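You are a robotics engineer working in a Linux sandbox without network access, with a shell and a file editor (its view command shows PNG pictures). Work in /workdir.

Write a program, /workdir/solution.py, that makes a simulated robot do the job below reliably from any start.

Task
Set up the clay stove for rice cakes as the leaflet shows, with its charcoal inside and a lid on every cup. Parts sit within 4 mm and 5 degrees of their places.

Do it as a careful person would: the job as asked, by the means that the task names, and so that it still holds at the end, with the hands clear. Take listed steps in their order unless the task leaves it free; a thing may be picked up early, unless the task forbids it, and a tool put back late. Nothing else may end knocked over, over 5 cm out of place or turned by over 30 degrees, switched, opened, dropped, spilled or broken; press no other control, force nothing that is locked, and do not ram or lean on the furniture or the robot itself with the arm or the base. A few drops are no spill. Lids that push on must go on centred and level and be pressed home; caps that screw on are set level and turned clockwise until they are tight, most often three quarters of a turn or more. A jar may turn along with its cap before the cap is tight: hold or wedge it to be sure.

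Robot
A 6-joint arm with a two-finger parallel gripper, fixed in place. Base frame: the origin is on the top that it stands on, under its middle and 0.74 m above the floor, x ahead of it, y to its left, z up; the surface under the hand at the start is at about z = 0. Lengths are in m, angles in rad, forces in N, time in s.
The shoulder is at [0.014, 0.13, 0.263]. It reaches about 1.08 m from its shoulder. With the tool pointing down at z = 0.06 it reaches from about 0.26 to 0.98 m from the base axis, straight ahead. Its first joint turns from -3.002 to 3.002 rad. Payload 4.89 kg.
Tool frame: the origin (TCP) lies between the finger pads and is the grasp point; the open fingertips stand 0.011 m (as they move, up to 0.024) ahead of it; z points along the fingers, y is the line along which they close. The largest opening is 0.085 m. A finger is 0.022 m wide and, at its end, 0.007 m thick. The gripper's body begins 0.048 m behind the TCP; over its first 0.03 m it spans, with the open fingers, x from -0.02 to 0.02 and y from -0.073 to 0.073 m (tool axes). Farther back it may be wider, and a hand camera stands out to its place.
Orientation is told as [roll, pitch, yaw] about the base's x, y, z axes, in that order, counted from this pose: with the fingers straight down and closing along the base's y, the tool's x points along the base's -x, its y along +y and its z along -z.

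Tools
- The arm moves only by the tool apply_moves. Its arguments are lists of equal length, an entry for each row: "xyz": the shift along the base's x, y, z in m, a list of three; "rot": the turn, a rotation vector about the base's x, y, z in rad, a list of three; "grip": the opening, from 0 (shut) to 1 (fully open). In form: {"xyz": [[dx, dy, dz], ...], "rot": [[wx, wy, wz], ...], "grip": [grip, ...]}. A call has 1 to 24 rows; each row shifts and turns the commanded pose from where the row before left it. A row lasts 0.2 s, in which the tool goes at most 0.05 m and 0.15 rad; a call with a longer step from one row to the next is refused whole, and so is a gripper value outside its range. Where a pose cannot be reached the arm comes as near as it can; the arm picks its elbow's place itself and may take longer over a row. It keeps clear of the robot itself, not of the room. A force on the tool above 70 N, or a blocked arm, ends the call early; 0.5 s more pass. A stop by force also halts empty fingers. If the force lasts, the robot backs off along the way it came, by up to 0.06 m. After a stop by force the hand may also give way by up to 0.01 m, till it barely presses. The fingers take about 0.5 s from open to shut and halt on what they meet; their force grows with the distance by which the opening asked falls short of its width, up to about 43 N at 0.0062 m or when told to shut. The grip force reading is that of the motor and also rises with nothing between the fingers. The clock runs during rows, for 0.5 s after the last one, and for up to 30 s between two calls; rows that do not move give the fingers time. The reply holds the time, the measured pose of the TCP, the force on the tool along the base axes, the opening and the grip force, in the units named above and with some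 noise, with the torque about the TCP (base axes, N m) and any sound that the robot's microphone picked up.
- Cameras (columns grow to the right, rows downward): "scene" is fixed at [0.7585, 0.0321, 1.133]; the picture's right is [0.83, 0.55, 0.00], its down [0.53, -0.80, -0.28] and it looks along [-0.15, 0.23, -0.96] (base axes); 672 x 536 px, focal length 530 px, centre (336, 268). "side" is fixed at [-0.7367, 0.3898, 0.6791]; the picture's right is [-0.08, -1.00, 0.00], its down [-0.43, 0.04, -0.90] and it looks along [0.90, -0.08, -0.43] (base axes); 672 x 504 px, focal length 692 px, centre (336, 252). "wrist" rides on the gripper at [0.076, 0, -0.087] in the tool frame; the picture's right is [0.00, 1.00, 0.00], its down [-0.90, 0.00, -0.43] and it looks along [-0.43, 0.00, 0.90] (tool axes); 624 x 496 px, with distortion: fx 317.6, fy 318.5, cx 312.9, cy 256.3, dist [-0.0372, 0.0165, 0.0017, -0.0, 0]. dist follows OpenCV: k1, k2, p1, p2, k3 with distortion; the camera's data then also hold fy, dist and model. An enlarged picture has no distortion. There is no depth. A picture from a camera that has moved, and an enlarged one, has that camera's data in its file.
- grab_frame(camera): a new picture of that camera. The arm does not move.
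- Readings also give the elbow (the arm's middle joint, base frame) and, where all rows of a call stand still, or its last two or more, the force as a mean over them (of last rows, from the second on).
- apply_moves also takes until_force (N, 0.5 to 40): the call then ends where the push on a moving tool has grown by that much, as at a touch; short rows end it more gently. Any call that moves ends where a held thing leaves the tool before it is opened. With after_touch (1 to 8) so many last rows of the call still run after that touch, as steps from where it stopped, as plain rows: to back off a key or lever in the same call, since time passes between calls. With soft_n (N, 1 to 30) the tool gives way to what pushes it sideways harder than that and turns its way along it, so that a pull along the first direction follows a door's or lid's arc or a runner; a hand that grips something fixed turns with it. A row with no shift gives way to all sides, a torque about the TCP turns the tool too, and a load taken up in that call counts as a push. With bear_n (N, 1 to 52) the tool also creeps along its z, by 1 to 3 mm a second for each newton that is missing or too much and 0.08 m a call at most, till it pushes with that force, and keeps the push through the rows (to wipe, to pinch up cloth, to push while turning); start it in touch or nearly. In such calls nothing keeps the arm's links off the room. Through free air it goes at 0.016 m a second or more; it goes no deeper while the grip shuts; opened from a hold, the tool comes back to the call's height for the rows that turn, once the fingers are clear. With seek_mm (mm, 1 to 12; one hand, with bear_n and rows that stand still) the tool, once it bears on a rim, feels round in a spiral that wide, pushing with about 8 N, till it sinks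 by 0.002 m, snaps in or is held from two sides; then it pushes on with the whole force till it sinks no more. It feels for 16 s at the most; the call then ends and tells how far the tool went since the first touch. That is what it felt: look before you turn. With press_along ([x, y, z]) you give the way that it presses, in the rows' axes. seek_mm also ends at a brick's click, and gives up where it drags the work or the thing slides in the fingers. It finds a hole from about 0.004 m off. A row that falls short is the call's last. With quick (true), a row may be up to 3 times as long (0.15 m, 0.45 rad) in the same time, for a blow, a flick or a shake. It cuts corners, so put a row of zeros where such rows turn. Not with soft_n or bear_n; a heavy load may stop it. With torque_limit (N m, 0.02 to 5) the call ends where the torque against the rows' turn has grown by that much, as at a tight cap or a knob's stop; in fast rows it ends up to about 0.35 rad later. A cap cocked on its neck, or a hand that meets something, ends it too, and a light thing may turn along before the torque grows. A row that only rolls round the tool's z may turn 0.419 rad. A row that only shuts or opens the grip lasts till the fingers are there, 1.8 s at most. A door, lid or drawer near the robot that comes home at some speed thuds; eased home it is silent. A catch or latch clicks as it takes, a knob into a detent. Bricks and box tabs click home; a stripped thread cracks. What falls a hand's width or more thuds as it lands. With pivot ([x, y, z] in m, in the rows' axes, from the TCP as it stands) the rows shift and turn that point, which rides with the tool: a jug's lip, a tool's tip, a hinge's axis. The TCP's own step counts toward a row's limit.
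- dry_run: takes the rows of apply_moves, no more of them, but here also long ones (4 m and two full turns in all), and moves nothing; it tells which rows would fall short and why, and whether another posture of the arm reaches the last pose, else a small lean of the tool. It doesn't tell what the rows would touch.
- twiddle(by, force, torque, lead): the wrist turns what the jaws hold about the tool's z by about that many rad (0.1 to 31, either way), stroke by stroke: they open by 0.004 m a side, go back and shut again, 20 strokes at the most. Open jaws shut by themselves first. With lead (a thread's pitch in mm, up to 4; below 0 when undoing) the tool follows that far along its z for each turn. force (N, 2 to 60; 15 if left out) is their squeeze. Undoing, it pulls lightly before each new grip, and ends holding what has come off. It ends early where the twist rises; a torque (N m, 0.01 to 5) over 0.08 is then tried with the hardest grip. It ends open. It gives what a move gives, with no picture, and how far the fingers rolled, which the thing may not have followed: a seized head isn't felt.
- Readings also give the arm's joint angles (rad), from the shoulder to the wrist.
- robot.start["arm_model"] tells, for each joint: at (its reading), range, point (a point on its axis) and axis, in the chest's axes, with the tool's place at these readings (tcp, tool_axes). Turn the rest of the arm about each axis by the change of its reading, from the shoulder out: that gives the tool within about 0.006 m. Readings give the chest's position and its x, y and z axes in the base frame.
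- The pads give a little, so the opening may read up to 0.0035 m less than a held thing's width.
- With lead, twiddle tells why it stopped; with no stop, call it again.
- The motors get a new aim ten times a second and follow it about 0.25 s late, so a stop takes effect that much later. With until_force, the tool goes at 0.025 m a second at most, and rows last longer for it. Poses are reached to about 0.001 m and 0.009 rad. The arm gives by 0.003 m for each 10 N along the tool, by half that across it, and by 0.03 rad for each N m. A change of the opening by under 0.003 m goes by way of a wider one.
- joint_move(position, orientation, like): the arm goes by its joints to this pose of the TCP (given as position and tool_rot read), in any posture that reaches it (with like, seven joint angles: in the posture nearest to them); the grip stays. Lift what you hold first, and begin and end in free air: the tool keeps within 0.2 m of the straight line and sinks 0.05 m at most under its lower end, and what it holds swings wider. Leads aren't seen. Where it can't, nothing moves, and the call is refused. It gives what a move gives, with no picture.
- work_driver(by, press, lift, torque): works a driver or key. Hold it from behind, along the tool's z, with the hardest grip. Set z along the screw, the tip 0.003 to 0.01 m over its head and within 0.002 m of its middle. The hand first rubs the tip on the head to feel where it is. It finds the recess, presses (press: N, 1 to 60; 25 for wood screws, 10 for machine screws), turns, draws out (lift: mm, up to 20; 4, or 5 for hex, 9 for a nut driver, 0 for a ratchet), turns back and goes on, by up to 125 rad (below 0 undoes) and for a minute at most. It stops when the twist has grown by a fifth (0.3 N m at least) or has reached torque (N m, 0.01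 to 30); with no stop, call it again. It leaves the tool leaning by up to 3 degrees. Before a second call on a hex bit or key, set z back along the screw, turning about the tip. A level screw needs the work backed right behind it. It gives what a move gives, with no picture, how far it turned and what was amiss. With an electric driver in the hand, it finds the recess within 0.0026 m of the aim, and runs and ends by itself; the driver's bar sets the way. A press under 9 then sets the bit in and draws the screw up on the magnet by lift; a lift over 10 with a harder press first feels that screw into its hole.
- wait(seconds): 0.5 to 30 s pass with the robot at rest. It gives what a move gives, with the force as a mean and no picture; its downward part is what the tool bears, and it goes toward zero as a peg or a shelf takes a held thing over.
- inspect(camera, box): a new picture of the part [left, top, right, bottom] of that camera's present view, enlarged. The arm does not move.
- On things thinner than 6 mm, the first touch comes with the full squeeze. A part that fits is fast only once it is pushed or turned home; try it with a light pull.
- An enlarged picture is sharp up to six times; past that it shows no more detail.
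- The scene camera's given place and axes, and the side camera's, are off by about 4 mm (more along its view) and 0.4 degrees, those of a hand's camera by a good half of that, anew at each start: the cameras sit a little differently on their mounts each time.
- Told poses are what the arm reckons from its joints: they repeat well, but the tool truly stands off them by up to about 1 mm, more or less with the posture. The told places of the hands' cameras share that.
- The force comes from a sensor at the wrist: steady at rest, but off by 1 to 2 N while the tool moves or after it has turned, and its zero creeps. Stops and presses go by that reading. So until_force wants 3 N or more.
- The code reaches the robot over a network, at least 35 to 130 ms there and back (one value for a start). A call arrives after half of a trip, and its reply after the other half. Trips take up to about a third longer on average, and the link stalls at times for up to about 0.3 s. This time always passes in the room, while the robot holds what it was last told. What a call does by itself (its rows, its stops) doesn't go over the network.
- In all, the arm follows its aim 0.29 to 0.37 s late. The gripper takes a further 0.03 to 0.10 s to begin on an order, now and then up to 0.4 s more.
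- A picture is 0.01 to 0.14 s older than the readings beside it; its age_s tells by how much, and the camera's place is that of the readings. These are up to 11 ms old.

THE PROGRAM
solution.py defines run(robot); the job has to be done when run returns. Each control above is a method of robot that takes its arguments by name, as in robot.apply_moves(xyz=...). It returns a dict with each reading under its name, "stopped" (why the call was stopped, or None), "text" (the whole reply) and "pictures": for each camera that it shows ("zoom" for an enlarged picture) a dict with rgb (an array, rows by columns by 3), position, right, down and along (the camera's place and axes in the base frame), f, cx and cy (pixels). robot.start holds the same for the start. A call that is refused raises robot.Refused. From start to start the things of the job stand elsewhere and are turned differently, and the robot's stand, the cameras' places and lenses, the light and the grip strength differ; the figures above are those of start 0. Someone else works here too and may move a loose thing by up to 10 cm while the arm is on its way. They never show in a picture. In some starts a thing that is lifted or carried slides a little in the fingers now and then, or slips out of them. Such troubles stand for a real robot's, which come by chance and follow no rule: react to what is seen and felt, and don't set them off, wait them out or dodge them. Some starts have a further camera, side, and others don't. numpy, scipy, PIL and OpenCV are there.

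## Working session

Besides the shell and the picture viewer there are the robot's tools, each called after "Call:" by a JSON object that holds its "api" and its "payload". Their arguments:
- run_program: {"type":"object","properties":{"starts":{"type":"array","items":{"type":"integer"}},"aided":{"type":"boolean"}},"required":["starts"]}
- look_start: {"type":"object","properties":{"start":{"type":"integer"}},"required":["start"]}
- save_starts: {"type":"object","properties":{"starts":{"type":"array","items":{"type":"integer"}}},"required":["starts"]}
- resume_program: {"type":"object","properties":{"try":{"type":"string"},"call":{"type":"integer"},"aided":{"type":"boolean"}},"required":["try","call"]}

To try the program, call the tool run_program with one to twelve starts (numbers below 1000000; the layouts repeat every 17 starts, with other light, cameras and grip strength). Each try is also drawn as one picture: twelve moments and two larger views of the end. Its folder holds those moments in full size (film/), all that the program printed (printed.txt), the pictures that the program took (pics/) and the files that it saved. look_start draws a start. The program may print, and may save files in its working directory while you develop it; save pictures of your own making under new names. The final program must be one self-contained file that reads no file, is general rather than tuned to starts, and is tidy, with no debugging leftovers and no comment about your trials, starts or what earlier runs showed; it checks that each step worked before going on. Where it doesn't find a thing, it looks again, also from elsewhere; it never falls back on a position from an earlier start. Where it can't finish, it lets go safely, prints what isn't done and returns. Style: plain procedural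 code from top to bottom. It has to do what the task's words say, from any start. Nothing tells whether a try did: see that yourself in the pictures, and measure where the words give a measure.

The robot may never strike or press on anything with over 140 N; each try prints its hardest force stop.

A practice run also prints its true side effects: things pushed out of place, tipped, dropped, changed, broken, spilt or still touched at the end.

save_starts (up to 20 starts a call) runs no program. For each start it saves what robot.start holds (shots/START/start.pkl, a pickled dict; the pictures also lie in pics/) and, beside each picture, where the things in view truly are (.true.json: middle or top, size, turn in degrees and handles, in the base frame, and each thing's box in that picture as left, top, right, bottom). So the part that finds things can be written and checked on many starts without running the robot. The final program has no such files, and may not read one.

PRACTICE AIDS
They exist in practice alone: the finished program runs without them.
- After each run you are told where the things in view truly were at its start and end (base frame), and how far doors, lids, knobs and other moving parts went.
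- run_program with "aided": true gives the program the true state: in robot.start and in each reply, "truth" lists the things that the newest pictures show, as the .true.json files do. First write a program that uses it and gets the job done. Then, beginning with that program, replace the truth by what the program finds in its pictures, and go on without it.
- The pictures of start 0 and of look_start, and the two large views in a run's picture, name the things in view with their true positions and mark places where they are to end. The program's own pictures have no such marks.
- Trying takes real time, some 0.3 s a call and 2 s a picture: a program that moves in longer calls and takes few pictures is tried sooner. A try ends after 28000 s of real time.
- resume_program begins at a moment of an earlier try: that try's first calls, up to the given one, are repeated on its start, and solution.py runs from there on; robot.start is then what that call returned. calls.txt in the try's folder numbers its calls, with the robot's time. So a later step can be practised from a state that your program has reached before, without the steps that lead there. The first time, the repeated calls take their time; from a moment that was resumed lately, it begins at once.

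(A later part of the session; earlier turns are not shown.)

```bash
cd /workdir; cat dev/digest.py dev/story.sh; python3 dev/digest.py runs/015*; grep -h "PRINT\|!!" runs/015*/log.txt | cut -c1-200
```

```text
import sys,re,collections,numpy as np
for folder in sys.argv[1:]:
    L=open(folder+'/log.txt').read().splitlines(); print('==',folder,L[-1][:14])
    S=collections.defaultdict(list); last=''
    for l in L:
        m=re.search(r'fit (\w+) (\w+) s=([\d.]+) .* tilt ([\d.]+) d=(\[.*\])',l)
        show=False
        if m:
            s=float(m[3]); d=np.array(eval(m[5])); S[m[1][:5]+':'+m[2]].append(s)
            show=s<0.6 or (m[1]=='check_load' and (abs(d).max()>1.5 or float(m[4])>2)) or (m[1]=='measure' and abs(d).max()>9) or (m[1]=="check_seat" and (abs(d).max()>1.7 or float(m[4])>1.5))
        if re.search('PRINT|!!|NOT|MOVED|Error|File',l): show=True
        if 'lower' in l and 'load' in l and last=='lower': show=True
        if 'lower True' in l and 'load' not in l: show=True
        if 'lower False' in l and 'load' in l: show=True
        if 'lower' in l and 'load' in l: last='lower'
        elif 'SEATED' in l or 'TOOK' in l: last=''
        if show: print(l[:260])
    print('  min support',{k:min(v) for k,v in S.items() if min(v)<0.75})
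#!/bin/bash
for r in "$@"; do echo "== $r"; grep -E "PRINT|anyhow|TOOK|PARK|!!|SEATED|cpu|Error|File|s=0\.[0-5]" $r/log.txt | sed 's/ F\[.*//; s/ d=.*//; s/^\[\([0-9]*\) [0-9.]*\] */\1 /; s/\(SEATED [a-z0-9 ]*\) \[.*/\1/; s/PRINT //; s/\.[0-9]\([], ]\)/\1/g' | cut -c1-140; done
== runs/015_start12 [425 616.6] cp
[66 109.1]   lower False [541.4, 297.1, 107.5] ypr [70.0, 6.0, 0.0] load at [540.9, 295.0, 76.1] yaw -29.8 tilt 0.0 F[-0.1, 0.7, -2.5] gap 0.0568 ff 43.8
[69 112.7]   lower True [542.1, 296.9, 81.6] ypr [71.1, 6.1, 0.1] load at [541.2, 295.1, 50.5] yaw -29.6 tilt 0.1 F[0.7, 0.2, -1.8] gap 0.0568 ff 43.9
[84 135.8]   lower False [543.6, 297.5, 136.6] ypr [49.8, 12.3, 0.0] load at [542.0, 295.5, 93.3] yaw 0.0 tilt 0.0 F[0.4, -0.1, -0.6] gap 0.0433 ff 43.2
[87 140.0]   lower True [543.2, 297.1, 103.3] ypr [49.8, 12.3, 0.0] load at [541.2, 295.0, 59.6] yaw -0.0 tilt 0.2 F[-0.3, 0.5, 0.6] gap 0.0433 ff 42.9
[107 173.5]   lower False [542.6, 159.3, 144.8] ypr [90.6, -7.0, -0.2] load at [542.6, 161.0, 71.3] yaw 0.7 tilt 0.1 F[0.9, -0.6, -0.3] gap 0.03 ff 43.7
[108 173.5]   fit check_load DOOR s=0.98 [542.5, 160.4, 67.4] yaw 0.4 tilt 0.6 d=[-0.1, -0.8, -4.1]
[110 178.7]   lower True [543.0, 159.5, 89.3] ypr [90.6, -7.4, -0.0] load at [542.7, 160.9, 11.7] yaw 0.4 tilt 0.2 F[-1.0, 0.1, 0.1] gap 0.03 ff 43.5
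[113 181.3]   fit check_seat DOOR_SEAT s=1.00 [542.7, 162.5, 12.1] yaw 0.4 tilt 1.4 d=[0.0, 1.8, 0.1]
[142 227.8]   lower False [541.2, 295.7, 188.4] ypr [10.0, 0.1, 0.1] load at [541.1, 295.7, 153.7] yaw -0.0 tilt 0.0 F[-0.3, 0.2, -0.7] gap 0.056 ff 43.3
[145 231.4]   lower True [541.1, 295.7, 156.6] ypr [10.0, -0.5, -0.1] load at [540.9, 295.9, 122.0] yaw -0.0 tilt 0.1 F[-0.2, -0.2, 0.5] gap 0.056 ff 43.0
[159 246.6] !! apply_moves [0.7129, 0.2351, 0.1899] [-0.4, 0.8, 0.2] ['stopped in row 9: the held thing left the tool; the commanded pose is now the measured one']
[159 249.0] PRINT Trouble with cup 2: stopped in row 9: the held thing left the tool; the commanded pose is now the measured one.
[191 299.7]   fit check_seat DOOR_SEAT s=1.00 [542.7, 162.6, 12.3] yaw 0.5 tilt 1.5 d=[0.2, 2.1, 0.3]
[207 326.0]   lower False [545.5, 222.3, 189.9] ypr [149.8, -17.1, 0.1] load at [541.7, 223.9, 153.2] yaw 90.0 tilt 0.0 F[-0.7, -0.3, 0.7] gap 0.056 ff 43.7
[210 329.6]   lower True [545.2, 221.9, 159.0] ypr [149.8, -17.0, 0.1] load at [541.5, 223.7, 122.2] yaw 90.1 tilt 0.1 F[1.4, -0.2, 0.3] gap 0.056 ff 43.9
[226 353.9]   lower False [609.5, 275.0, 188.8] ypr [29.9, 0.1, -0.2] load at [609.2, 274.7, 153.8] yaw -0.0 tilt 0.1 F[-0.3, 0.3, -0.1] gap 0.0568 ff 43.9
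[229 357.6]   lower True [610.3, 274.2, 157.2] ypr [30.0, -0.5, -0.2] load at [609.9, 274.2, 121.8] yaw 0.1 tilt 0.3 F[0.2, 0.4, 1.0] gap 0.0568 ff 43.8
[244 378.0]   lower False [582.2, 354.5, 187.6] ypr [20.0, 0.2, 0.0] load at [582.3, 354.3, 153.1] yaw -0.0 tilt 0.1 F[0.3, -0.4, -0.4] gap 0.0573 ff 41.8
[247 381.8]   lower True [582.7, 353.8, 157.1] ypr [20.0, -0.4, -0.4] load at [582.7, 354.0, 122.5] yaw -0.0 tilt 0.3 F[1.0, 0.2, 0.7] gap 0.0573 ff 41.5
[262 402.8]   lower False [498.3, 354.2, 187.8] ypr [0.0, -0.2, -0.3] load at [498.2, 353.8, 153.6] yaw -10.0 tilt 0.3 F[-0.3, -0.8, -0.1] gap 0.056 ff 43.2
[265 406.4]   lower True [498.9, 353.3, 156.3] ypr [0.1, -0.4, -0.6] load at [498.6, 353.5, 122.2] yaw -9.9 tilt 0.2 F[-0.9, -0.4, 1.4] gap 0.056 ff 43.4
[280 427.2]   lower False [472.7, 272.9, 188.8] ypr [20.0, 0.0, 0.0] load at [472.4, 272.4, 153.8] yaw -0.0 tilt 0.0 F[0.6, -0.8, 0.0] gap 0.0568 ff 43.8
[283 431.1]   lower True [474.0, 272.5, 156.9] ypr [20.0, -0.6, -0.3] load at [473.4, 272.4, 122.0] yaw -0.0 tilt 0.4 F[-0.2, -0.3, 0.1] gap 0.0568 ff 43.7
[315 478.2]   lower False [541.9, 224.6, 205.1] ypr [30.0, 0.1, -0.2] load at [541.9, 224.2, 164.4] yaw -0.0 tilt 0.1 F[0.0, -0.9, -0.5] gap 0.0168 ff 43.0
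[318 481.8]   lower True [542.6, 224.2, 180.7] ypr [30.0, 0.0, -0.2] load at [542.1, 224.1, 140.1] yaw 0.0 tilt 0.1 F[-1.1, 0.9, 0.3] gap 0.0168 ff 43.9
[333 502.6]   lower False [611.4, 272.9, 205.0] ypr [30.0, -0.1, -0.1] load at [610.4, 273.6, 163.9] yaw -0.0 tilt 0.2 F[0.0, 0.1, 0.3] gap 0.0164 ff 43.9
[336 506.3]   lower True [611.1, 273.4, 181.1] ypr [30.0, -0.6, 0.4] load at [610.8, 273.7, 140.2] yaw 0.1 tilt 0.3 F[0.3, 0.3, 0.5] gap 0.0164 ff 44.2
[351 525.7]   lower False [583.2, 354.1, 205.0] ypr [30.1, -0.1, -0.2] load at [582.9, 354.1, 164.2] yaw -0.0 tilt 0.1 F[-0.6, 0.9, 0.3] gap 0.0168 ff 43.9
[354 529.1]   lower True [583.0, 354.0, 180.8] ypr [30.1, -0.1, -0.2] load at [582.8, 354.0, 140.0] yaw -0.0 tilt 0.3 F[-0.8, -0.1, 0.2] gap 0.0168 ff 44.1
[368 548.0]   lower False [495.8, 352.4, 204.7] ypr [20.0, -6.0, 0.2] load at [497.9, 353.4, 163.7] yaw -0.0 tilt 0.0 F[-0.3, -0.2, 0.0] gap 0.0164 ff 43.8
[371 551.4]   lower True [495.9, 352.3, 181.0] ypr [20.0, -6.0, 0.2] load at [497.8, 353.3, 140.2] yaw -0.0 tilt 0.1 F[1.0, -0.1, 0.8] gap 0.0164 ff 43.7
[386 572.2]   lower False [469.5, 269.7, 205.9] ypr [29.8, -16.9, 0.3] load at [473.9, 272.4, 163.8] yaw -0.0 tilt 0.0 F[-0.2, 0.4, -0.5] gap 0.0164 ff 44.0
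[387 572.2]   fit check_load LID s=0.88 [476.2, 273.7, 165.3] yaw -0.2 tilt 7.0 d=[2.5, 1.7, 1.5]
[389 576.0]   lower True [471.1, 270.7, 181.5] ypr [29.9, -10.0, 0.2] load at [473.7, 272.6, 140.2] yaw 0.1 tilt 0.2 F[0.6, 0.7, -0.1] gap 0.0164 ff 43.6
[406 600.7]   fit check_seat DOOR_SEAT s=1.00 [542.6, 162.6, 12.0] yaw 0.5 tilt 1.6 d=[0.1, 2.1, 0.0]
[425 616.6] PRINT The stove is set up.
  min support {}
== runs/015_start27 [375 565.0] cp
[63 112.9]   lower False [534.1, 308.9, 107.9] ypr [92.1, 11.9, 0.1] load at [534.3, 305.5, 75.7] yaw 2.1 tilt 0.1 F[0.2, 0.1, -1.0] gap 0.0576 ff 37.7
[66 116.8]   lower True [534.1, 308.8, 81.9] ypr [92.1, 11.9, 0.1] load at [534.3, 305.2, 50.3] yaw 1.9 tilt 0.2 F[0.1, -0.3, -2.3] gap 0.0576 ff 37.8
[81 142.5]   lower False [537.1, 307.4, 135.8] ypr [20.0, 5.9, -0.2] load at [535.0, 305.9, 93.1] yaw 0.0 tilt 0.1 F[0.3, 0.1, 0.1] gap 0.0437 ff 37.7
[84 146.8]   lower True [537.1, 307.3, 102.9] ypr [20.0, 5.9, -0.2] load at [534.7, 306.2, 59.8] yaw 0.0 tilt 0.1 F[-0.5, 0.2, 0.9] gap 0.0437 ff 37.7
[104 178.6]   lower False [538.7, 169.7, 143.5] ypr [91.7, -6.9, 0.2] load at [538.5, 171.3, 70.6] yaw 1.9 tilt 0.1 F[-0.7, 0.5, -0.2] gap 0.03 ff 38.4
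[107 184.1]   lower True [539.3, 170.0, 84.9] ypr [91.8, -7.4, 0.0] load at [539.3, 171.4, 11.5] yaw 1.9 tilt 0.1 F[0.2, 0.2, 0.9] gap 0.03 ff 38.1
[110 186.8]   fit check_seat DOOR_SEAT s=1.00 [538.9, 172.8, 11.9] yaw 1.9 tilt 1.3 d=[0.4, 2.0, -0.1]
[139 232.8]   lower False [534.7, 306.2, 188.3] ypr [10.0, 0.1, 0.0] load at [534.3, 306.0, 153.7] yaw -0.0 tilt 0.1 F[-0.5, 0.1, 0.4] gap 0.0581 ff 37.3
[142 236.9]   lower True [534.6, 306.3, 156.6] ypr [10.0, -0.3, -0.2] load at [534.4, 306.1, 122.0] yaw 0.1 tilt 0.1 F[0.1, 0.7, 0.5] gap 0.0581 ff 37.5
[157 259.8]   lower False [537.4, 235.5, 189.1] ypr [49.9, 5.9, 0.1] load at [536.4, 234.0, 154.0] yaw -0.0 tilt 0.0 F[-0.7, 0.5, -0.6] gap 0.0581 ff 37.4
[160 263.8]   lower True [537.4, 235.5, 157.1] ypr [49.8, 5.8, -0.3] load at [536.6, 234.2, 121.9] yaw -0.1 tilt 0.2 F[0.1, 0.1, 0.8] gap 0.0581 ff 38.1
[175 284.6]   lower False [602.7, 286.5, 188.9] ypr [10.1, 0.1, -0.1] load at [603.2, 285.7, 153.8] yaw -0.0 tilt 0.0 F[-0.1, -0.6, -0.4] gap 0.0571 ff 36.9
[178 288.7]   lower True [602.9, 286.6, 156.9] ypr [10.0, 0.0, -0.8] load at [603.1, 286.3, 122.0] yaw -0.1 tilt 0.1 F[-0.3, 0.2, 0.9] gap 0.0571 ff 37.7
[193 309.7]   lower False [574.3, 365.9, 189.4] ypr [20.1, 0.0, 0.0] load at [574.6, 365.6, 154.1] yaw 0.0 tilt 0.0 F[-0.2, 0.6, -0.1] gap 0.0569 ff 37.7
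[196 313.6]   lower True [574.0, 366.1, 157.4] ypr [20.1, 0.1, -0.2] load at [574.1, 366.0, 122.0] yaw 0.0 tilt 0.2 F[0.2, 0.8, 1.0] gap 0.0569 ff 37.2
[211 334.5]   lower False [490.6, 362.5, 188.6] ypr [0.1, 0.0, -0.3] load at [490.3, 362.2, 153.8] yaw -10.0 tilt 0.3 F[-0.8, 0.0, -0.5] gap 0.0569 ff 37.5
[214 338.5]   lower True [490.3, 363.3, 156.6] ypr [0.1, 0.1, -0.3] load at [490.0, 363.1, 121.8] yaw -10.0 tilt 0.1 F[-0.5, 0.2, 0.6] gap 0.0569 ff 37.7
[229 360.9]   lower False [464.9, 280.5, 189.9] ypr [19.9, -6.0, -0.1] load at [466.4, 281.4, 154.1] yaw 0.0 tilt 0.0 F[-0.5, 0.2, 0.0] gap 0.0576 ff 37.8
[232 365.0]   lower True [465.0, 280.6, 157.9] ypr [19.8, -6.3, 0.4] load at [466.5, 281.2, 122.0] yaw -0.0 tilt 0.1 F[0.4, -0.1, 0.5] gap 0.0576 ff 37.7
[264 415.7]   lower False [536.7, 235.1, 205.2] ypr [40.1, -0.1, -0.2] load at [536.8, 234.4, 164.3] yaw 0.0 tilt 0.0 F[-0.5, -1.0, -1.0] gap 0.0163 ff 38.0
[267 419.6]   lower True [537.0, 234.9, 180.9] ypr [40.1, -0.1, -0.2] load at [536.6, 234.3, 140.2] yaw 0.0 tilt 0.1 F[-0.6, 0.5, 0.5] gap 0.0163 ff 38.0
[282 441.6]   lower False [603.6, 286.0, 204.8] ypr [29.9, 0.0, 0.0] load at [603.3, 286.1, 164.0] yaw -0.0 tilt 0.2 F[-0.1, -0.5, 0.1] gap 0.0168 ff 37.7
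[285 445.4]   lower True [604.2, 286.4, 181.0] ypr [29.9, 0.1, -0.0] load at [603.9, 286.1, 140.1] yaw -0.0 tilt 0.1 F[0.6, -0.7, 1.2] gap 0.0168 ff 37.8
[300 466.2]   lower False [574.6, 365.6, 205.0] ypr [29.9, 0.0, 0.0] load at [574.3, 365.7, 164.1] yaw 0.0 tilt 0.0 F[0.0, -0.4, -0.6] gap 0.0168 ff 37.2
[303 470.1]   lower True [575.1, 366.7, 180.8] ypr [29.9, 0.0, 0.0] load at [574.8, 366.4, 139.9] yaw 0.0 tilt 0.1 F[-0.6, 1.1, 0.9] gap 0.0168 ff 38.2
[317 490.6]   lower False [489.8, 362.7, 205.4] ypr [20.2, -6.1, 0.1] load at [490.8, 363.3, 164.1] yaw 0.0 tilt 0.0 F[-0.6, 0.0, -0.3] gap 0.0163 ff 37.9
[320 494.4]   lower True [490.1, 362.9, 181.2] ypr [20.2, -6.1, 0.1] load at [491.0, 363.1, 139.9] yaw 0.0 tilt 0.1 F[-0.1, -0.6, 0.9] gap 0.0163 ff 37.2
[336 519.1]   lower False [461.4, 278.4, 205.9] ypr [30.2, -22.1, -0.1] load at [466.9, 281.6, 163.5] yaw -0.0 tilt 0.0 F[0.4, 0.0, -0.1] gap 0.0168 ff 37.6
[339 522.9]   lower True [461.6, 278.3, 182.4] ypr [30.0, -22.2, -0.3] load at [467.4, 281.5, 139.9] yaw -0.3 tilt 0.1 F[0.1, 0.5, 0.6] gap 0.0168 ff 37.4
[356 548.0]   fit check_seat DOOR_SEAT s=1.00 [538.9, 172.7, 11.9] yaw 1.9 tilt 1.3 d=[0.6, 1.9, -0.1]
[375 565.0] PRINT The stove is set up.
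  min support {}
== runs/015_start28 [386 549.4] cp
[67 113.6]   lower False [540.4, 337.6, 108.6] ypr [58.4, 12.1, -0.3] load at [539.6, 334.8, 76.1] yaw -1.5 tilt 0.3 F[0.4, -0.5, -2.2] gap 0.058 ff 42.4
[70 117.4]   lower True [541.3, 337.4, 81.9] ypr [58.5, 11.9, 0.2] load at [539.9, 335.0, 50.3] yaw -1.8 tilt 0.1 F[-0.6, 0.0, -2.8] gap 0.058 ff 43.5
[85 140.8]   lower False [539.8, 335.8, 135.0] ypr [39.9, 6.1, 0.0] load at [539.1, 334.9, 92.2] yaw 0.1 tilt 0.2 F[-0.4, 0.1, -0.3] gap 0.0428 ff 40.4
[88 144.4]   lower True [540.1, 335.8, 102.4] ypr [39.9, 6.1, 0.0] load at [539.3, 334.9, 59.9] yaw 0.1 tilt 0.3 F[-0.2, 0.6, 0.0] gap 0.0428 ff 40.3
[111 178.2]   lower False [537.1, 198.7, 144.1] ypr [88.6, -7.0, 0.1] load at [536.5, 201.0, 70.9] yaw -1.4 tilt 0.0 F[-0.1, -0.2, -0.3] gap 0.03 ff 42.5
[112 178.2]   fit check_load DOOR s=0.99 [536.6, 200.7, 67.9] yaw -1.6 tilt 0.3 d=[0.5, -0.4, -2.8]
[114 183.6]   lower True [536.0, 198.6, 87.5] ypr [88.6, -7.2, -0.3] load at [536.5, 200.9, 11.5] yaw -1.6 tilt 0.3 F[0.2, -0.2, 0.9] gap 0.03 ff 42.3
[146 231.3]   lower False [540.2, 335.8, 187.9] ypr [10.0, -0.3, 0.4] load at [539.7, 335.6, 153.4] yaw 0.0 tilt 0.3 F[0.2, -0.3, -0.5] gap 0.0568 ff 42.3
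[149 235.3]   lower True [540.4, 335.8, 156.4] ypr [10.0, -0.5, -0.1] load at [540.2, 335.6, 121.6] yaw -0.0 tilt 0.3 F[-0.3, -0.5, 0.3] gap 0.0568 ff 42.9
[164 256.3]   lower False [538.1, 263.8, 189.5] ypr [40.1, 0.2, -0.2] load at [537.5, 263.7, 154.3] yaw 0.0 tilt 0.0 F[0.0, 0.1, 0.1] gap 0.0568 ff 42.8
[167 260.3]   lower True [538.4, 264.1, 157.3] ypr [40.1, 0.2, -0.1] load at [538.0, 263.6, 121.7] yaw -0.0 tilt 0.2 F[0.2, -0.4, -0.1] gap 0.0568 ff 42.1
[182 280.5]   lower False [609.0, 310.6, 189.5] ypr [10.0, -0.2, 0.3] load at [608.1, 311.2, 154.1] yaw -0.1 tilt 0.1 F[-0.9, 0.4, -0.6] gap 0.0568 ff 42.6
[185 284.5]   lower True [609.2, 310.8, 157.6] ypr [10.0, -0.6, 0.5] load at [608.7, 310.7, 121.6] yaw -0.1 tilt 0.2 F[0.2, 0.1, 0.2] gap 0.0564 ff 42.7
[200 304.5]   lower False [584.2, 391.7, 188.8] ypr [19.8, -0.1, -0.2] load at [584.4, 391.9, 154.0] yaw -0.0 tilt 0.1 F[-0.1, 0.3, 0.2] gap 0.0572 ff 42.6
[203 308.5]   lower True [584.4, 392.6, 156.7] ypr [20.0, -0.3, 0.6] load at [584.5, 392.8, 121.4] yaw 0.2 tilt 0.2 F[-0.2, -0.1, 0.1] gap 0.0572 ff 42.7
[218 329.3]   lower False [499.1, 395.7, 189.1] ypr [-9.6, 0.0, 0.2] load at [499.3, 395.4, 153.9] yaw -19.7 tilt 0.3 F[-0.2, 0.1, 0.1] gap 0.056 ff 41.7
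[219 329.3]   fit check_load CUP s=0.92 [498.7, 395.7, 149.6] yaw -19.8 tilt 0.6 d=[-0.6, 0.3, -4.4]
[221 333.1]   lower True [498.9, 395.4, 161.5] ypr [-10.1, -0.6, 0.2] load at [498.9, 395.3, 121.9] yaw -20.2 tilt 0.1 F[0.6, 0.1, 0.3] gap 0.056 ff 41.9
[240 356.9]   lower False [470.0, 316.1, 189.5] ypr [10.0, -6.2, -0.2] load at [471.2, 316.1, 153.6] yaw 0.0 tilt 0.1 F[-0.3, -0.3, -0.2] gap 0.058 ff 42.4
[243 360.5]   lower True [469.9, 316.0, 158.3] ypr [10.0, -6.6, 0.0] load at [471.3, 316.2, 121.9] yaw 0.0 tilt 0.2 F[0.3, -0.1, 0.1] gap 0.058 ff 42.3
[275 407.7]   lower False [538.0, 264.5, 203.8] ypr [10.1, 0.0, -0.2] load at [538.0, 264.1, 163.8] yaw -0.0 tilt 0.0 F[-0.3, -0.2, -0.6] gap 0.0163 ff 42.9
[278 411.3]   lower True [538.6, 264.1, 180.2] ypr [10.1, 0.0, -0.2] load at [538.2, 263.9, 139.7] yaw -0.0 tilt 0.1 F[-0.1, -0.4, 0.0] gap 0.0163 ff 42.9
[293 433.0]   lower False [609.5, 311.1, 203.5] ypr [30.2, 0.0, 0.2] load at [608.7, 311.0, 163.4] yaw -0.1 tilt 0.1 F[-0.4, 0.0, -0.4] gap 0.0163 ff 42.8
[296 436.5]   lower True [609.8, 311.0, 180.3] ypr [29.8, -0.5, 0.2] load at [609.3, 310.7, 139.9] yaw -0.5 tilt 0.2 F[0.6, 0.5, 0.6] gap 0.0163 ff 42.8
[311 456.2]   lower False [584.3, 393.5, 204.2] ypr [30.4, 0.0, 0.1] load at [584.7, 393.1, 164.1] yaw -0.0 tilt 0.0 F[-0.1, 0.4, -0.1] gap 0.0167 ff 42.5
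[314 460.0]   lower True [584.4, 393.5, 180.2] ypr [30.4, 0.0, 0.0] load at [584.3, 393.2, 139.6] yaw -0.0 tilt 0.3 F[0.5, 0.4, 0.2] gap 0.0167 ff 43.3
< truncated lines 120-197 >
... 3.2 tilt 0.1 F[0.2, 0.3, -0.2] gap 0.03 ff 32.8
[112 191.3]   fit check_seat DOOR_SEAT s=1.00 [547.6, 178.3, 11.7] yaw 3.2 tilt 1.6 d=[-0.4, 1.4, -0.3]
[141 238.7]   lower False [541.5, 312.0, 188.2] ypr [10.0, 0.1, -0.0] load at [540.9, 312.3, 153.2] yaw 0.0 tilt 0.0 F[-0.5, 0.0, -0.3] gap 0.0572 ff 32.5
[144 242.6]   lower True [540.9, 311.9, 156.8] ypr [10.0, -0.5, 0.4] load at [540.6, 311.8, 121.9] yaw 0.0 tilt 0.2 F[0.1, 1.1, 0.2] gap 0.0572 ff 32.6
[159 265.3]   lower False [544.6, 241.0, 189.6] ypr [49.9, 0.2, 0.0] load at [544.1, 240.3, 154.1] yaw 30.0 tilt 0.1 F[0.4, 0.9, 0.6] gap 0.0576 ff 32.0
[162 269.3]   lower True [544.9, 240.7, 157.5] ypr [49.9, -0.5, 0.1] load at [544.6, 240.2, 122.2] yaw 30.0 tilt 0.4 F[-0.5, -0.6, 0.2] gap 0.0576 ff 32.8
[177 292.2]   lower False [610.7, 293.0, 189.8] ypr [130.0, -0.1, 0.0] load at [610.4, 293.6, 154.3] yaw -0.1 tilt 0.3 F[-0.3, 0.9, -0.7] gap 0.0568 ff 33.1
[180 296.1]   lower True [609.7, 292.9, 157.3] ypr [129.9, -0.2, -0.5] load at [609.7, 293.5, 121.9] yaw -0.2 tilt 0.2 F[0.3, 1.1, 0.9] gap 0.0568 ff 32.7
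[195 318.9]   lower False [579.5, 372.6, 188.1] ypr [10.3, 0.0, 0.1] load at [579.2, 372.9, 153.6] yaw 0.1 tilt 0.1 F[-0.5, -0.7, -0.1] gap 0.0568 ff 32.4
[198 322.8]   lower True [579.7, 372.6, 156.5] ypr [9.8, -0.6, 0.0] load at [579.8, 372.4, 122.0] yaw -0.4 tilt 0.2 F[-0.2, 0.5, 0.3] gap 0.0568 ff 32.6
[213 345.4]   lower False [494.6, 366.8, 188.8] ypr [-0.0, 0.1, 0.1] load at [494.7, 367.4, 154.2] yaw -19.8 tilt 0.1 F[0.1, -0.2, -1.0] gap 0.0568 ff 33.0
[216 349.3]   lower True [494.8, 368.1, 156.2] ypr [0.0, -0.3, 0.7] load at [494.7, 368.1, 121.8] yaw -19.8 tilt 0.1 F[1.6, 0.5, 1.1] gap 0.0568 ff 32.8
[231 372.0]   lower False [473.7, 286.4, 189.4] ypr [10.2, 0.1, 0.0] load at [473.2, 286.4, 154.6] yaw -0.0 tilt 0.0 F[-0.5, 0.5, 0.5] gap 0.0572 ff 32.6
[234 375.8]   lower True [474.0, 286.5, 156.9] ypr [10.2, -0.3, 0.0] load at [473.6, 286.3, 121.9] yaw 0.0 tilt 0.0 F[-0.6, 0.6, -0.1] gap 0.0572 ff 32.8
[266 425.2]   lower False [545.2, 241.0, 204.7] ypr [29.9, 0.0, -0.2] load at [544.9, 240.4, 163.9] yaw -0.0 tilt 0.2 F[0.6, -0.2, 0.2] gap 0.0168 ff 32.5
[269 428.7]   lower True [545.3, 241.0, 180.8] ypr [29.8, 0.0, -0.2] load at [544.8, 240.4, 140.1] yaw -0.1 tilt 0.3 F[-0.1, 0.9, 0.7] gap 0.0168 ff 33.3
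[284 450.4]   lower False [609.9, 293.0, 204.5] ypr [29.8, -0.2, 0.1] load at [610.0, 293.1, 163.8] yaw 0.0 tilt 0.1 F[-0.2, -0.3, -0.2] gap 0.0168 ff 32.6
[287 454.3]   lower True [609.9, 293.4, 180.9] ypr [29.8, -0.2, -0.0] load at [609.9, 293.2, 140.2] yaw -0.0 tilt 0.3 F[-0.3, -0.3, -0.5] gap 0.0168 ff 32.8
[302 474.8]   lower False [579.5, 373.3, 204.5] ypr [30.3, 0.1, 0.0] load at [579.6, 373.2, 163.9] yaw -0.0 tilt 0.0 F[-0.6, 0.0, -0.4] gap 0.0168 ff 32.6
[305 478.5]   lower True [579.3, 373.1, 180.9] ypr [30.3, -0.5, 0.2] load at [579.7, 373.3, 140.2] yaw 0.0 tilt 0.4 F[0.2, 0.0, 0.9] gap 0.0168 ff 33.2
[319 498.6]   lower False [493.4, 367.0, 204.8] ypr [19.9, -6.0, -0.2] load at [494.4, 367.7, 163.6] yaw -0.0 tilt 0.1 F[-0.5, -0.2, -0.4] gap 0.0164 ff 33.5
[322 502.4]   lower True [493.3, 367.9, 181.2] ypr [19.9, -6.4, 0.0] load at [495.0, 368.4, 140.1] yaw 0.1 tilt 0.1 F[-0.7, -0.6, 0.7] gap 0.0164 ff 32.7
[338 525.9]   lower False [467.5, 282.5, 206.4] ypr [29.8, -22.0, -0.0] load at [473.6, 286.1, 164.2] yaw 0.0 tilt 0.0 F[0.0, -0.6, 1.4] gap 0.0168 ff 33.1
[341 529.6]   lower True [468.1, 283.4, 182.2] ypr [29.9, -21.3, -0.3] load at [474.1, 286.6, 140.1] yaw 0.0 tilt 0.2 F[0.0, 0.1, 1.4] gap 0.0168 ff 33.1
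[377 571.9] PRINT The stove is set up.
  min support {}
== runs/015_start34 [421 618.1] cp
[60 99.3]   lower False [158.9, 209.2, 41.8] ypr [67.8, 16.9, 0.1] load at [156.8, 205.4, 9.5] yaw 7.7 tilt 0.1 F[0.2, -0.5, -2.0] gap 0.0577 ff 25.5
[64 109.8]   lower False [529.6, 356.7, 108.4] ypr [61.8, 17.0, -0.2] load at [527.3, 353.0, 76.1] yaw 1.8 tilt 0.2 F[0.2, -0.6, -2.1] gap 0.0577 ff 25.6
[67 113.6]   lower True [529.5, 357.2, 82.3] ypr [61.8, 17.0, -0.1] load at [527.3, 353.1, 50.4] yaw 2.0 tilt 0.2 F[-0.2, 0.0, -2.1] gap 0.0577 ff 25.9
[87 140.7]   lower False [528.0, 353.3, 134.0] ypr [39.9, 0.2, 0.0] load at [527.6, 353.0, 92.1] yaw 0.0 tilt 0.1 F[-0.1, 0.3, 0.4] gap 0.0423 ff 25.8
[90 144.5]   lower True [527.8, 353.8, 101.9] ypr [39.9, -0.2, 0.2] load at [527.5, 353.7, 60.0] yaw -0.1 tilt 0.3 F[0.7, 0.3, 0.9] gap 0.0423 ff 25.6
[109 166.6] !! apply_moves [0.4622, 0.1356, 0.2201] [0.4, -0.6, -0.5] ['stopped in row 9: the held thing left the tool; the commanded pose is now the measured one']
[109 169.3] PRINT Trouble with the door: stopped in row 9: the held thing left the tool; the commanded pose is now the measured one.
[150 250.4]   lower False [530.9, 217.4, 143.4] ypr [91.4, -5.2, -0.1] load at [531.0, 219.5, 69.7] yaw 1.7 tilt 0.2 F[0.5, 0.5, 0.0] gap 0.03 ff 25.6
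[151 250.4]   fit check_load DOOR s=1.00 [531.4, 217.3, 68.1] yaw 1.5 tilt 3.6 d=[0.3, -2.2, -1.6]
[153 255.4]   lower True [532.0, 214.8, 86.8] ypr [91.8, -8.7, 0.1] load at [531.9, 219.4, 11.6] yaw 2.0 tilt 0.1 F[0.8, 0.2, 0.0] gap 0.03 ff 25.4
[185 301.8]   lower False [526.8, 354.1, 188.5] ypr [10.0, 0.1, 0.2] load at [526.8, 354.1, 153.8] yaw -0.0 tilt 0.1 F[0.4, 0.0, -0.4] gap 0.0563 ff 25.6
[188 305.7]   lower True [526.3, 353.7, 156.6] ypr [10.0, -0.3, 0.2] load at [526.3, 353.8, 122.2] yaw 0.1 tilt 0.1 F[0.2, -1.2, 0.6] gap 0.0563 ff 25.4
[202 323.8]   lower False [528.5, 281.5, 187.9] ypr [39.8, 0.0, 0.0] load at [529.2, 281.7, 153.5] yaw 29.8 tilt 0.2 F[-0.5, -0.9, 0.3] gap 0.058 ff 25.6
[205 327.7]   lower True [529.3, 281.3, 156.4] ypr [39.8, -0.1, -0.4] load at [529.5, 281.4, 122.1] yaw 29.8 tilt 0.2 F[0.9, 0.4, 0.0] gap 0.058 ff 25.5
[220 348.9]   lower False [596.2, 334.1, 189.5] ypr [20.2, -0.2, -0.1] load at [596.1, 334.0, 154.2] yaw -0.0 tilt 0.1 F[0.3, -0.7, 0.1] gap 0.058 ff 26.0
[223 352.8]   lower True [596.5, 334.2, 157.2] ypr [20.2, -0.2, -0.1] load at [596.0, 334.0, 121.8] yaw -0.0 tilt 0.3 F[0.2, 0.1, 0.6] gap 0.058 ff 25.4
[238 371.9]   lower False [567.2, 413.2, 188.8] ypr [20.3, 0.1, 0.3] load at [566.8, 413.6, 153.6] yaw 0.2 tilt 0.0 F[-0.1, -1.0, -0.2] gap 0.0571 ff 26.0
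[241 376.0]   lower True [566.8, 413.0, 157.0] ypr [19.7, -0.2, 0.6] load at [566.4, 413.1, 121.9] yaw -0.5 tilt 0.1 F[0.4, 0.7, -0.2] gap 0.0571 ff 25.5
[256 397.5]   lower False [481.9, 409.5, 189.7] ypr [-0.1, -0.1, -0.1] load at [482.2, 410.1, 154.2] yaw -10.1 tilt 0.1 F[-0.7, 0.2, -0.1] gap 0.0577 ff 26.1
[259 401.2]   lower True [482.2, 410.4, 157.3] ypr [-0.1, -0.1, 0.9] load at [482.4, 410.8, 122.0] yaw -10.1 tilt 0.3 F[0.3, -0.4, 0.8] gap 0.0577 ff 25.2
[274 422.5]   lower False [458.7, 329.0, 188.0] ypr [20.1, -0.2, -0.0] load at [459.1, 329.3, 153.2] yaw -0.0 tilt 0.0 F[-1.1, 0.1, 0.3] gap 0.0571 ff 25.3
[277 426.1]   lower True [458.7, 328.7, 156.9] ypr [20.1, -0.5, -0.3] load at [458.8, 328.8, 122.4] yaw -0.0 tilt 0.2 F[0.1, 0.7, 1.1] gap 0.0571 ff 25.6
[309 473.2]   lower False [530.1, 280.6, 205.7] ypr [70.1, 0.0, -0.2] load at [529.9, 280.7, 164.6] yaw 0.0 tilt 0.1 F[-0.5, -0.5, 0.0] gap 0.0165 ff 25.9
[312 476.8]   lower True [530.1, 281.5, 180.7] ypr [70.1, 0.0, -0.1] load at [530.0, 281.0, 140.1] yaw 0.0 tilt 0.3 F[-0.8, -0.5, 1.5] gap 0.0165 ff 25.6
[327 498.7]   lower False [596.4, 333.8, 205.6] ypr [29.9, -0.2, -0.1] load at [596.6, 334.0, 164.7] yaw 0.0 tilt 0.0 F[-0.3, -0.6, -0.9] gap 0.0165 ff 25.7
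[330 502.4]   lower True [596.9, 333.8, 180.8] ypr [29.9, -0.6, 0.1] load at [597.0, 334.0, 140.0] yaw 0.0 tilt 0.1 F[0.0, 0.0, 0.4] gap 0.0165 ff 26.5
[345 522.6]   lower False [567.0, 413.0, 204.8] ypr [29.9, 0.1, 0.2] load at [566.3, 413.2, 163.9] yaw 0.0 tilt 0.4 F[-1.6, -0.5, -0.2] gap 0.0168 ff 26.1
[348 526.5]   lower True [567.2, 413.0, 180.7] ypr [29.9, -0.6, 0.0] load at [567.2, 413.0, 140.0] yaw -0.0 tilt 0.2 F[0.6, -0.6, 0.2] gap 0.0168 ff 25.7
[363 547.3]   lower False [481.5, 410.9, 205.1] ypr [20.3, -6.1, 0.2] load at [482.7, 411.4, 164.0] yaw 0.0 tilt 0.1 F[-0.1, 0.2, 0.9] gap 0.0165 ff 25.8
[366 551.0]   lower True [481.3, 410.6, 180.9] ypr [20.3, -6.1, 0.1] load at [482.3, 411.1, 140.0] yaw -0.0 tilt 0.2 F[-1.0, -1.0, 0.4] gap 0.0165 ff 26.1
[382 573.2]   lower False [455.3, 324.8, 206.0] ypr [39.7, -21.9, 0.0] load at [459.8, 329.2, 163.6] yaw -0.0 tilt 0.0 F[-1.1, -0.1, -0.1] gap 0.0168 ff 25.8
[385 576.8]   lower True [454.8, 324.9, 182.2] ypr [39.7, -21.9, 0.0] load at [459.6, 329.1, 140.0] yaw -0.0 tilt 0.3 F[0.9, 0.8, 0.6] gap 0.0168 ff 26.0
[421 618.1] PRINT The stove is set up.
  min support {}
== runs/015_start40 [402 578.6] cp
[63 108.5]   lower False [239.4, 86.0, 41.8] ypr [24.8, 32.0, -0.0] load at [231.9, 82.4, 8.1] yaw 4.9 tilt 0.0 F[0.5, -0.8, -1.4] gap 0.058 ff 41.6
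[66 115.7]   lower False [421.5, 44.6, 58.8] ypr [24.8, 32.0, -0.0] load at [414.0, 41.0, 25.1] yaw 4.9 tilt 0.0 F[-0.2, 0.1, -1.4] gap 0.058 ff 42.1
[67 118.4]   lower True [421.6, 44.2, 33.9] ypr [24.8, 32.0, -0.0] load at [414.1, 40.6, 0.2] yaw 4.9 tilt 0.0 F[0.3, 0.5, -2.1] gap 0.058 ff 42.0
[85 144.8]   lower False [518.5, 345.0, 107.1] ypr [0.6, 0.2, -0.1] load at [518.7, 345.0, 76.3] yaw 0.5 tilt 0.1 F[0.4, 0.1, -2.0] gap 0.058 ff 41.6
[86 144.8]   fit check_load GRATE s=0.94 [518.3, 345.2, 73.0] yaw -1.5 tilt 0.2 d=[-0.4, -0.1, -3.3]
[88 148.5]   lower True [519.4, 344.4, 84.6] ypr [2.5, 0.3, -0.1] load at [519.1, 344.2, 50.5] yaw 0.5 tilt 0.1 F[-0.2, 0.6, -2.2] gap 0.058 ff 41.5
[103 171.7]   lower False [520.8, 346.8, 135.1] ypr [49.8, 11.9, -0.2] load at [519.4, 345.2, 91.5] yaw 0.0 tilt 0.1 F[0.1, 1.0, -0.1] gap 0.0432 ff 41.7
[106 175.4]   lower True [521.0, 346.8, 103.6] ypr [49.9, 11.8, 0.3] load at [519.7, 345.1, 60.0] yaw 0.0 tilt 0.2 F[-0.6, 0.2, 0.8] gap 0.0432 ff 41.9
[126 206.3]   lower False [519.2, 208.9, 144.6] ypr [90.2, -6.8, 0.0] load at [519.6, 210.3, 71.3] yaw -179.7 tilt 0.2 F[0.4, -0.9, 0.0] gap 0.0299 ff 41.4
[129 211.5]   lower True [519.7, 209.1, 85.3] ypr [90.7, -7.5, -0.2] load at [519.8, 211.1, 11.8] yaw -179.3 tilt 0.1 F[-0.4, 0.5, 0.5] gap 0.0299 ff 41.4
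[132 214.1]   fit check_seat DOOR_SEAT s=1.00 [519.9, 212.5, 11.9] yaw 0.8 tilt 1.3 d=[0.4, 2.2, -0.1]
[161 258.9]   lower False [520.6, 345.4, 188.0] ypr [9.8, 0.0, -0.1] load at [520.0, 345.5, 154.0] yaw 0.0 tilt 0.0 F[0.2, -1.0, -0.2] gap 0.0573 ff 42.0
[164 262.7]   lower True [520.2, 344.5, 156.3] ypr [9.8, 0.0, -0.1] load at [519.7, 344.4, 122.2] yaw 0.0 tilt 0.3 F[0.4, -0.6, 0.9] gap 0.0573 ff 41.8
[179 284.3]   lower False [520.6, 272.9, 190.1] ypr [40.1, 0.2, 0.0] load at [520.2, 272.5, 154.7] yaw 20.0 tilt 0.3 F[0.1, -0.7, 0.7] gap 0.0559 ff 41.4
[180 284.3]   fit check_load CUP s=0.86 [519.8, 272.4, 148.6] yaw 19.9 tilt 0.7 d=[-0.4, -0.4, -6.1]
[182 288.2]   lower True [520.9, 273.4, 163.7] ypr [40.1, -0.7, -0.1] load at [520.6, 272.9, 122.2] yaw 20.0 tilt 0.2 F[-1.0, 0.0, 1.2] gap 0.0559 ff 41.8
[196 306.3]   lower False [589.0, 322.8, 189.1] ypr [10.1, 0.1, 0.1] load at [588.6, 323.2, 153.9] yaw -0.0 tilt 0.1 F[-0.2, 1.0, 0.2] gap 0.0575 ff 41.6
[199 310.2]   lower True [589.1, 323.2, 157.4] ypr [10.1, -0.3, 0.2] load at [588.5, 323.0, 122.0] yaw -0.0 tilt 0.2 F[0.1, 0.6, 0.5] gap 0.0575 ff 41.4
[214 330.7]   lower False [561.1, 402.8, 188.6] ypr [20.1, 0.1, -0.0] load at [561.4, 403.6, 153.9] yaw -0.0 tilt 0.0 F[-0.9, 0.4, -0.3] gap 0.058 ff 41.5
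[217 334.4]   lower True [561.1, 403.5, 156.3] ypr [20.1, 0.3, 0.8] load at [561.3, 403.7, 121.8] yaw -0.0 tilt 0.2 F[0.4, 0.5, 1.2] gap 0.058 ff 42.4
[233 356.8]   lower False [477.1, 402.8, 188.7] ypr [0.2, 0.0, 0.2] load at [476.8, 403.4, 153.7] yaw -9.7 tilt 0.2 F[-0.1, 0.2, 0.5] gap 0.0559 ff 42.0
[236 360.6]   lower True [477.1, 402.8, 157.1] ypr [-0.1, -0.4, 0.4] load at [476.9, 402.8, 122.3] yaw -10.0 tilt 0.2 F[0.5, 0.0, 0.3] gap 0.0559 ff 41.4
[251 381.5]   lower False [450.9, 322.9, 188.7] ypr [20.1, -0.1, -0.3] load at [451.1, 322.5, 153.7] yaw 0.0 tilt 0.0 F[-0.5, -0.8, 0.6] gap 0.058 ff 42.2
[254 385.4]   lower True [451.3, 322.0, 157.3] ypr [20.1, -0.5, -0.2] load at [451.2, 321.9, 122.5] yaw 0.0 tilt 0.2 F[-0.4, 0.3, -0.1] gap 0.058 ff 41.3
[286 432.5]   lower False [521.4, 273.8, 204.5] ypr [30.2, -0.1, 0.1] load at [520.8, 273.7, 163.6] yaw 0.0 tilt 0.1 F[-0.3, 0.1, 0.4] gap 0.0163 ff 41.8
[289 436.2]   lower True [521.7, 273.9, 181.1] ypr [30.2, -0.1, -0.0] load at [521.1, 273.4, 140.3] yaw 0.0 tilt 0.1 F[1.5, 0.5, 0.4] gap 0.0163 ff 41.6
[304 456.9]   lower False [588.7, 323.2, 205.3] ypr [30.2, -0.2, 0.0] load at [588.8, 323.4, 164.3] yaw -0.0 tilt 0.1 F[-0.2, -0.9, 0.6] gap 0.0163 ff 41.7
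[307 460.6]   lower True [589.1, 323.2, 181.0] ypr [30.2, -0.2, 0.0] load at [589.1, 323.1, 140.2] yaw -0.0 tilt 0.2 F[0.2, -0.6, 0.9] gap 0.0163 ff 41.6
[322 480.6]   lower False [561.1, 404.7, 205.4] ypr [30.2, -0.2, -0.1] load at [561.3, 404.1, 164.2] yaw -0.0 tilt 0.1 F[0.1, -0.5, 0.4] gap 0.0168 ff 41.2
[325 484.3]   lower True [561.6, 404.2, 180.8] ypr [30.1, -0.3, -0.1] load at [561.5, 403.9, 139.9] yaw -0.1 tilt 0.1 F[-0.4, -0.1, 1.0] gap 0.0168 ff 41.8
[340 505.2]   lower False [475.9, 401.4, 205.5] ypr [19.8, -6.0, -0.1] load at [477.9, 402.4, 164.2] yaw -0.0 tilt 0.1 F[0.6, -0.4, 0.5] gap 0.0163 ff 42.6
[343 508.9]   lower True [475.1, 402.2, 181.3] ypr [19.8, -6.4, 0.0] load at [477.3, 402.9, 140.2] yaw -0.0 tilt 0.2 F[0.3, 0.1, -0.1] gap 0.0163 ff 42.1
[363 535.2]   lower False [443.8, 318.1, 207.3] ypr [30.2, -27.1, -0.2] load at [451.1, 322.3, 164.3] yaw -0.0 tilt 0.1 F[-0.3, 0.4, -0.3] gap 0.0163 ff 41.7
[364 535.2]   fit check_load LID s=0.79 [452.2, 322.7, 165.7] yaw -0.3 tilt 9.1 d=[1.1, 0.4, 1.4]
[366 538.8]   lower True [448.9, 321.1, 184.3] ypr [30.1, -18.2, -0.1] load at [451.6, 322.5, 141.7] yaw -0.1 tilt 0.2 F[0.1, 0.1, 0.7] gap 0.0163 ff 42.3
[383 563.0]   fit check_seat DOOR_SEAT s=1.00 [519.9, 212.4, 11.8] yaw 0.8 tilt 1.2 d=[0.5, 2.0, -0.2]
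[402 578.6] PRINT The stove is set up.
  min support {}
[159 246.6] !! apply_moves [0.7129, 0.2351, 0.1899] [-0.4, 0.8, 0.2] ['stopped in row 9: the held thing left the tool; the commanded pose is now the measured one']
[159 249.0] PRINT Trouble with cup 2: stopped in row 9: the held thing left the tool; the commanded pose is now the measured one.
[425 616.6] PRINT The stove is set up.
[375 565.0] PRINT The stove is set up.
[386 549.4] PRINT The stove is set up.
[381 552.4] PRINT The stove is set up.
[141 225.6] PRINT Trouble with the cup plate: the plate has slipped out.
[426 645.0] PRINT The stove is set up.
[377 571.9] PRINT The stove is set up.
[109 166.6] !! apply_moves [0.4622, 0.1356, 0.2201] [0.4, -0.6, -0.5] ['stopped in row 9: the held thing left the tool; the commanded pose is now the measured one']
[109 169.3] PRINT Trouble with the door: stopped in row 9: the held thing left the tool; the commanded pose is now the measured one.
[421 618.1] PRINT The stove is set up.
[402 578.6] PRINT The stove is set up.
```

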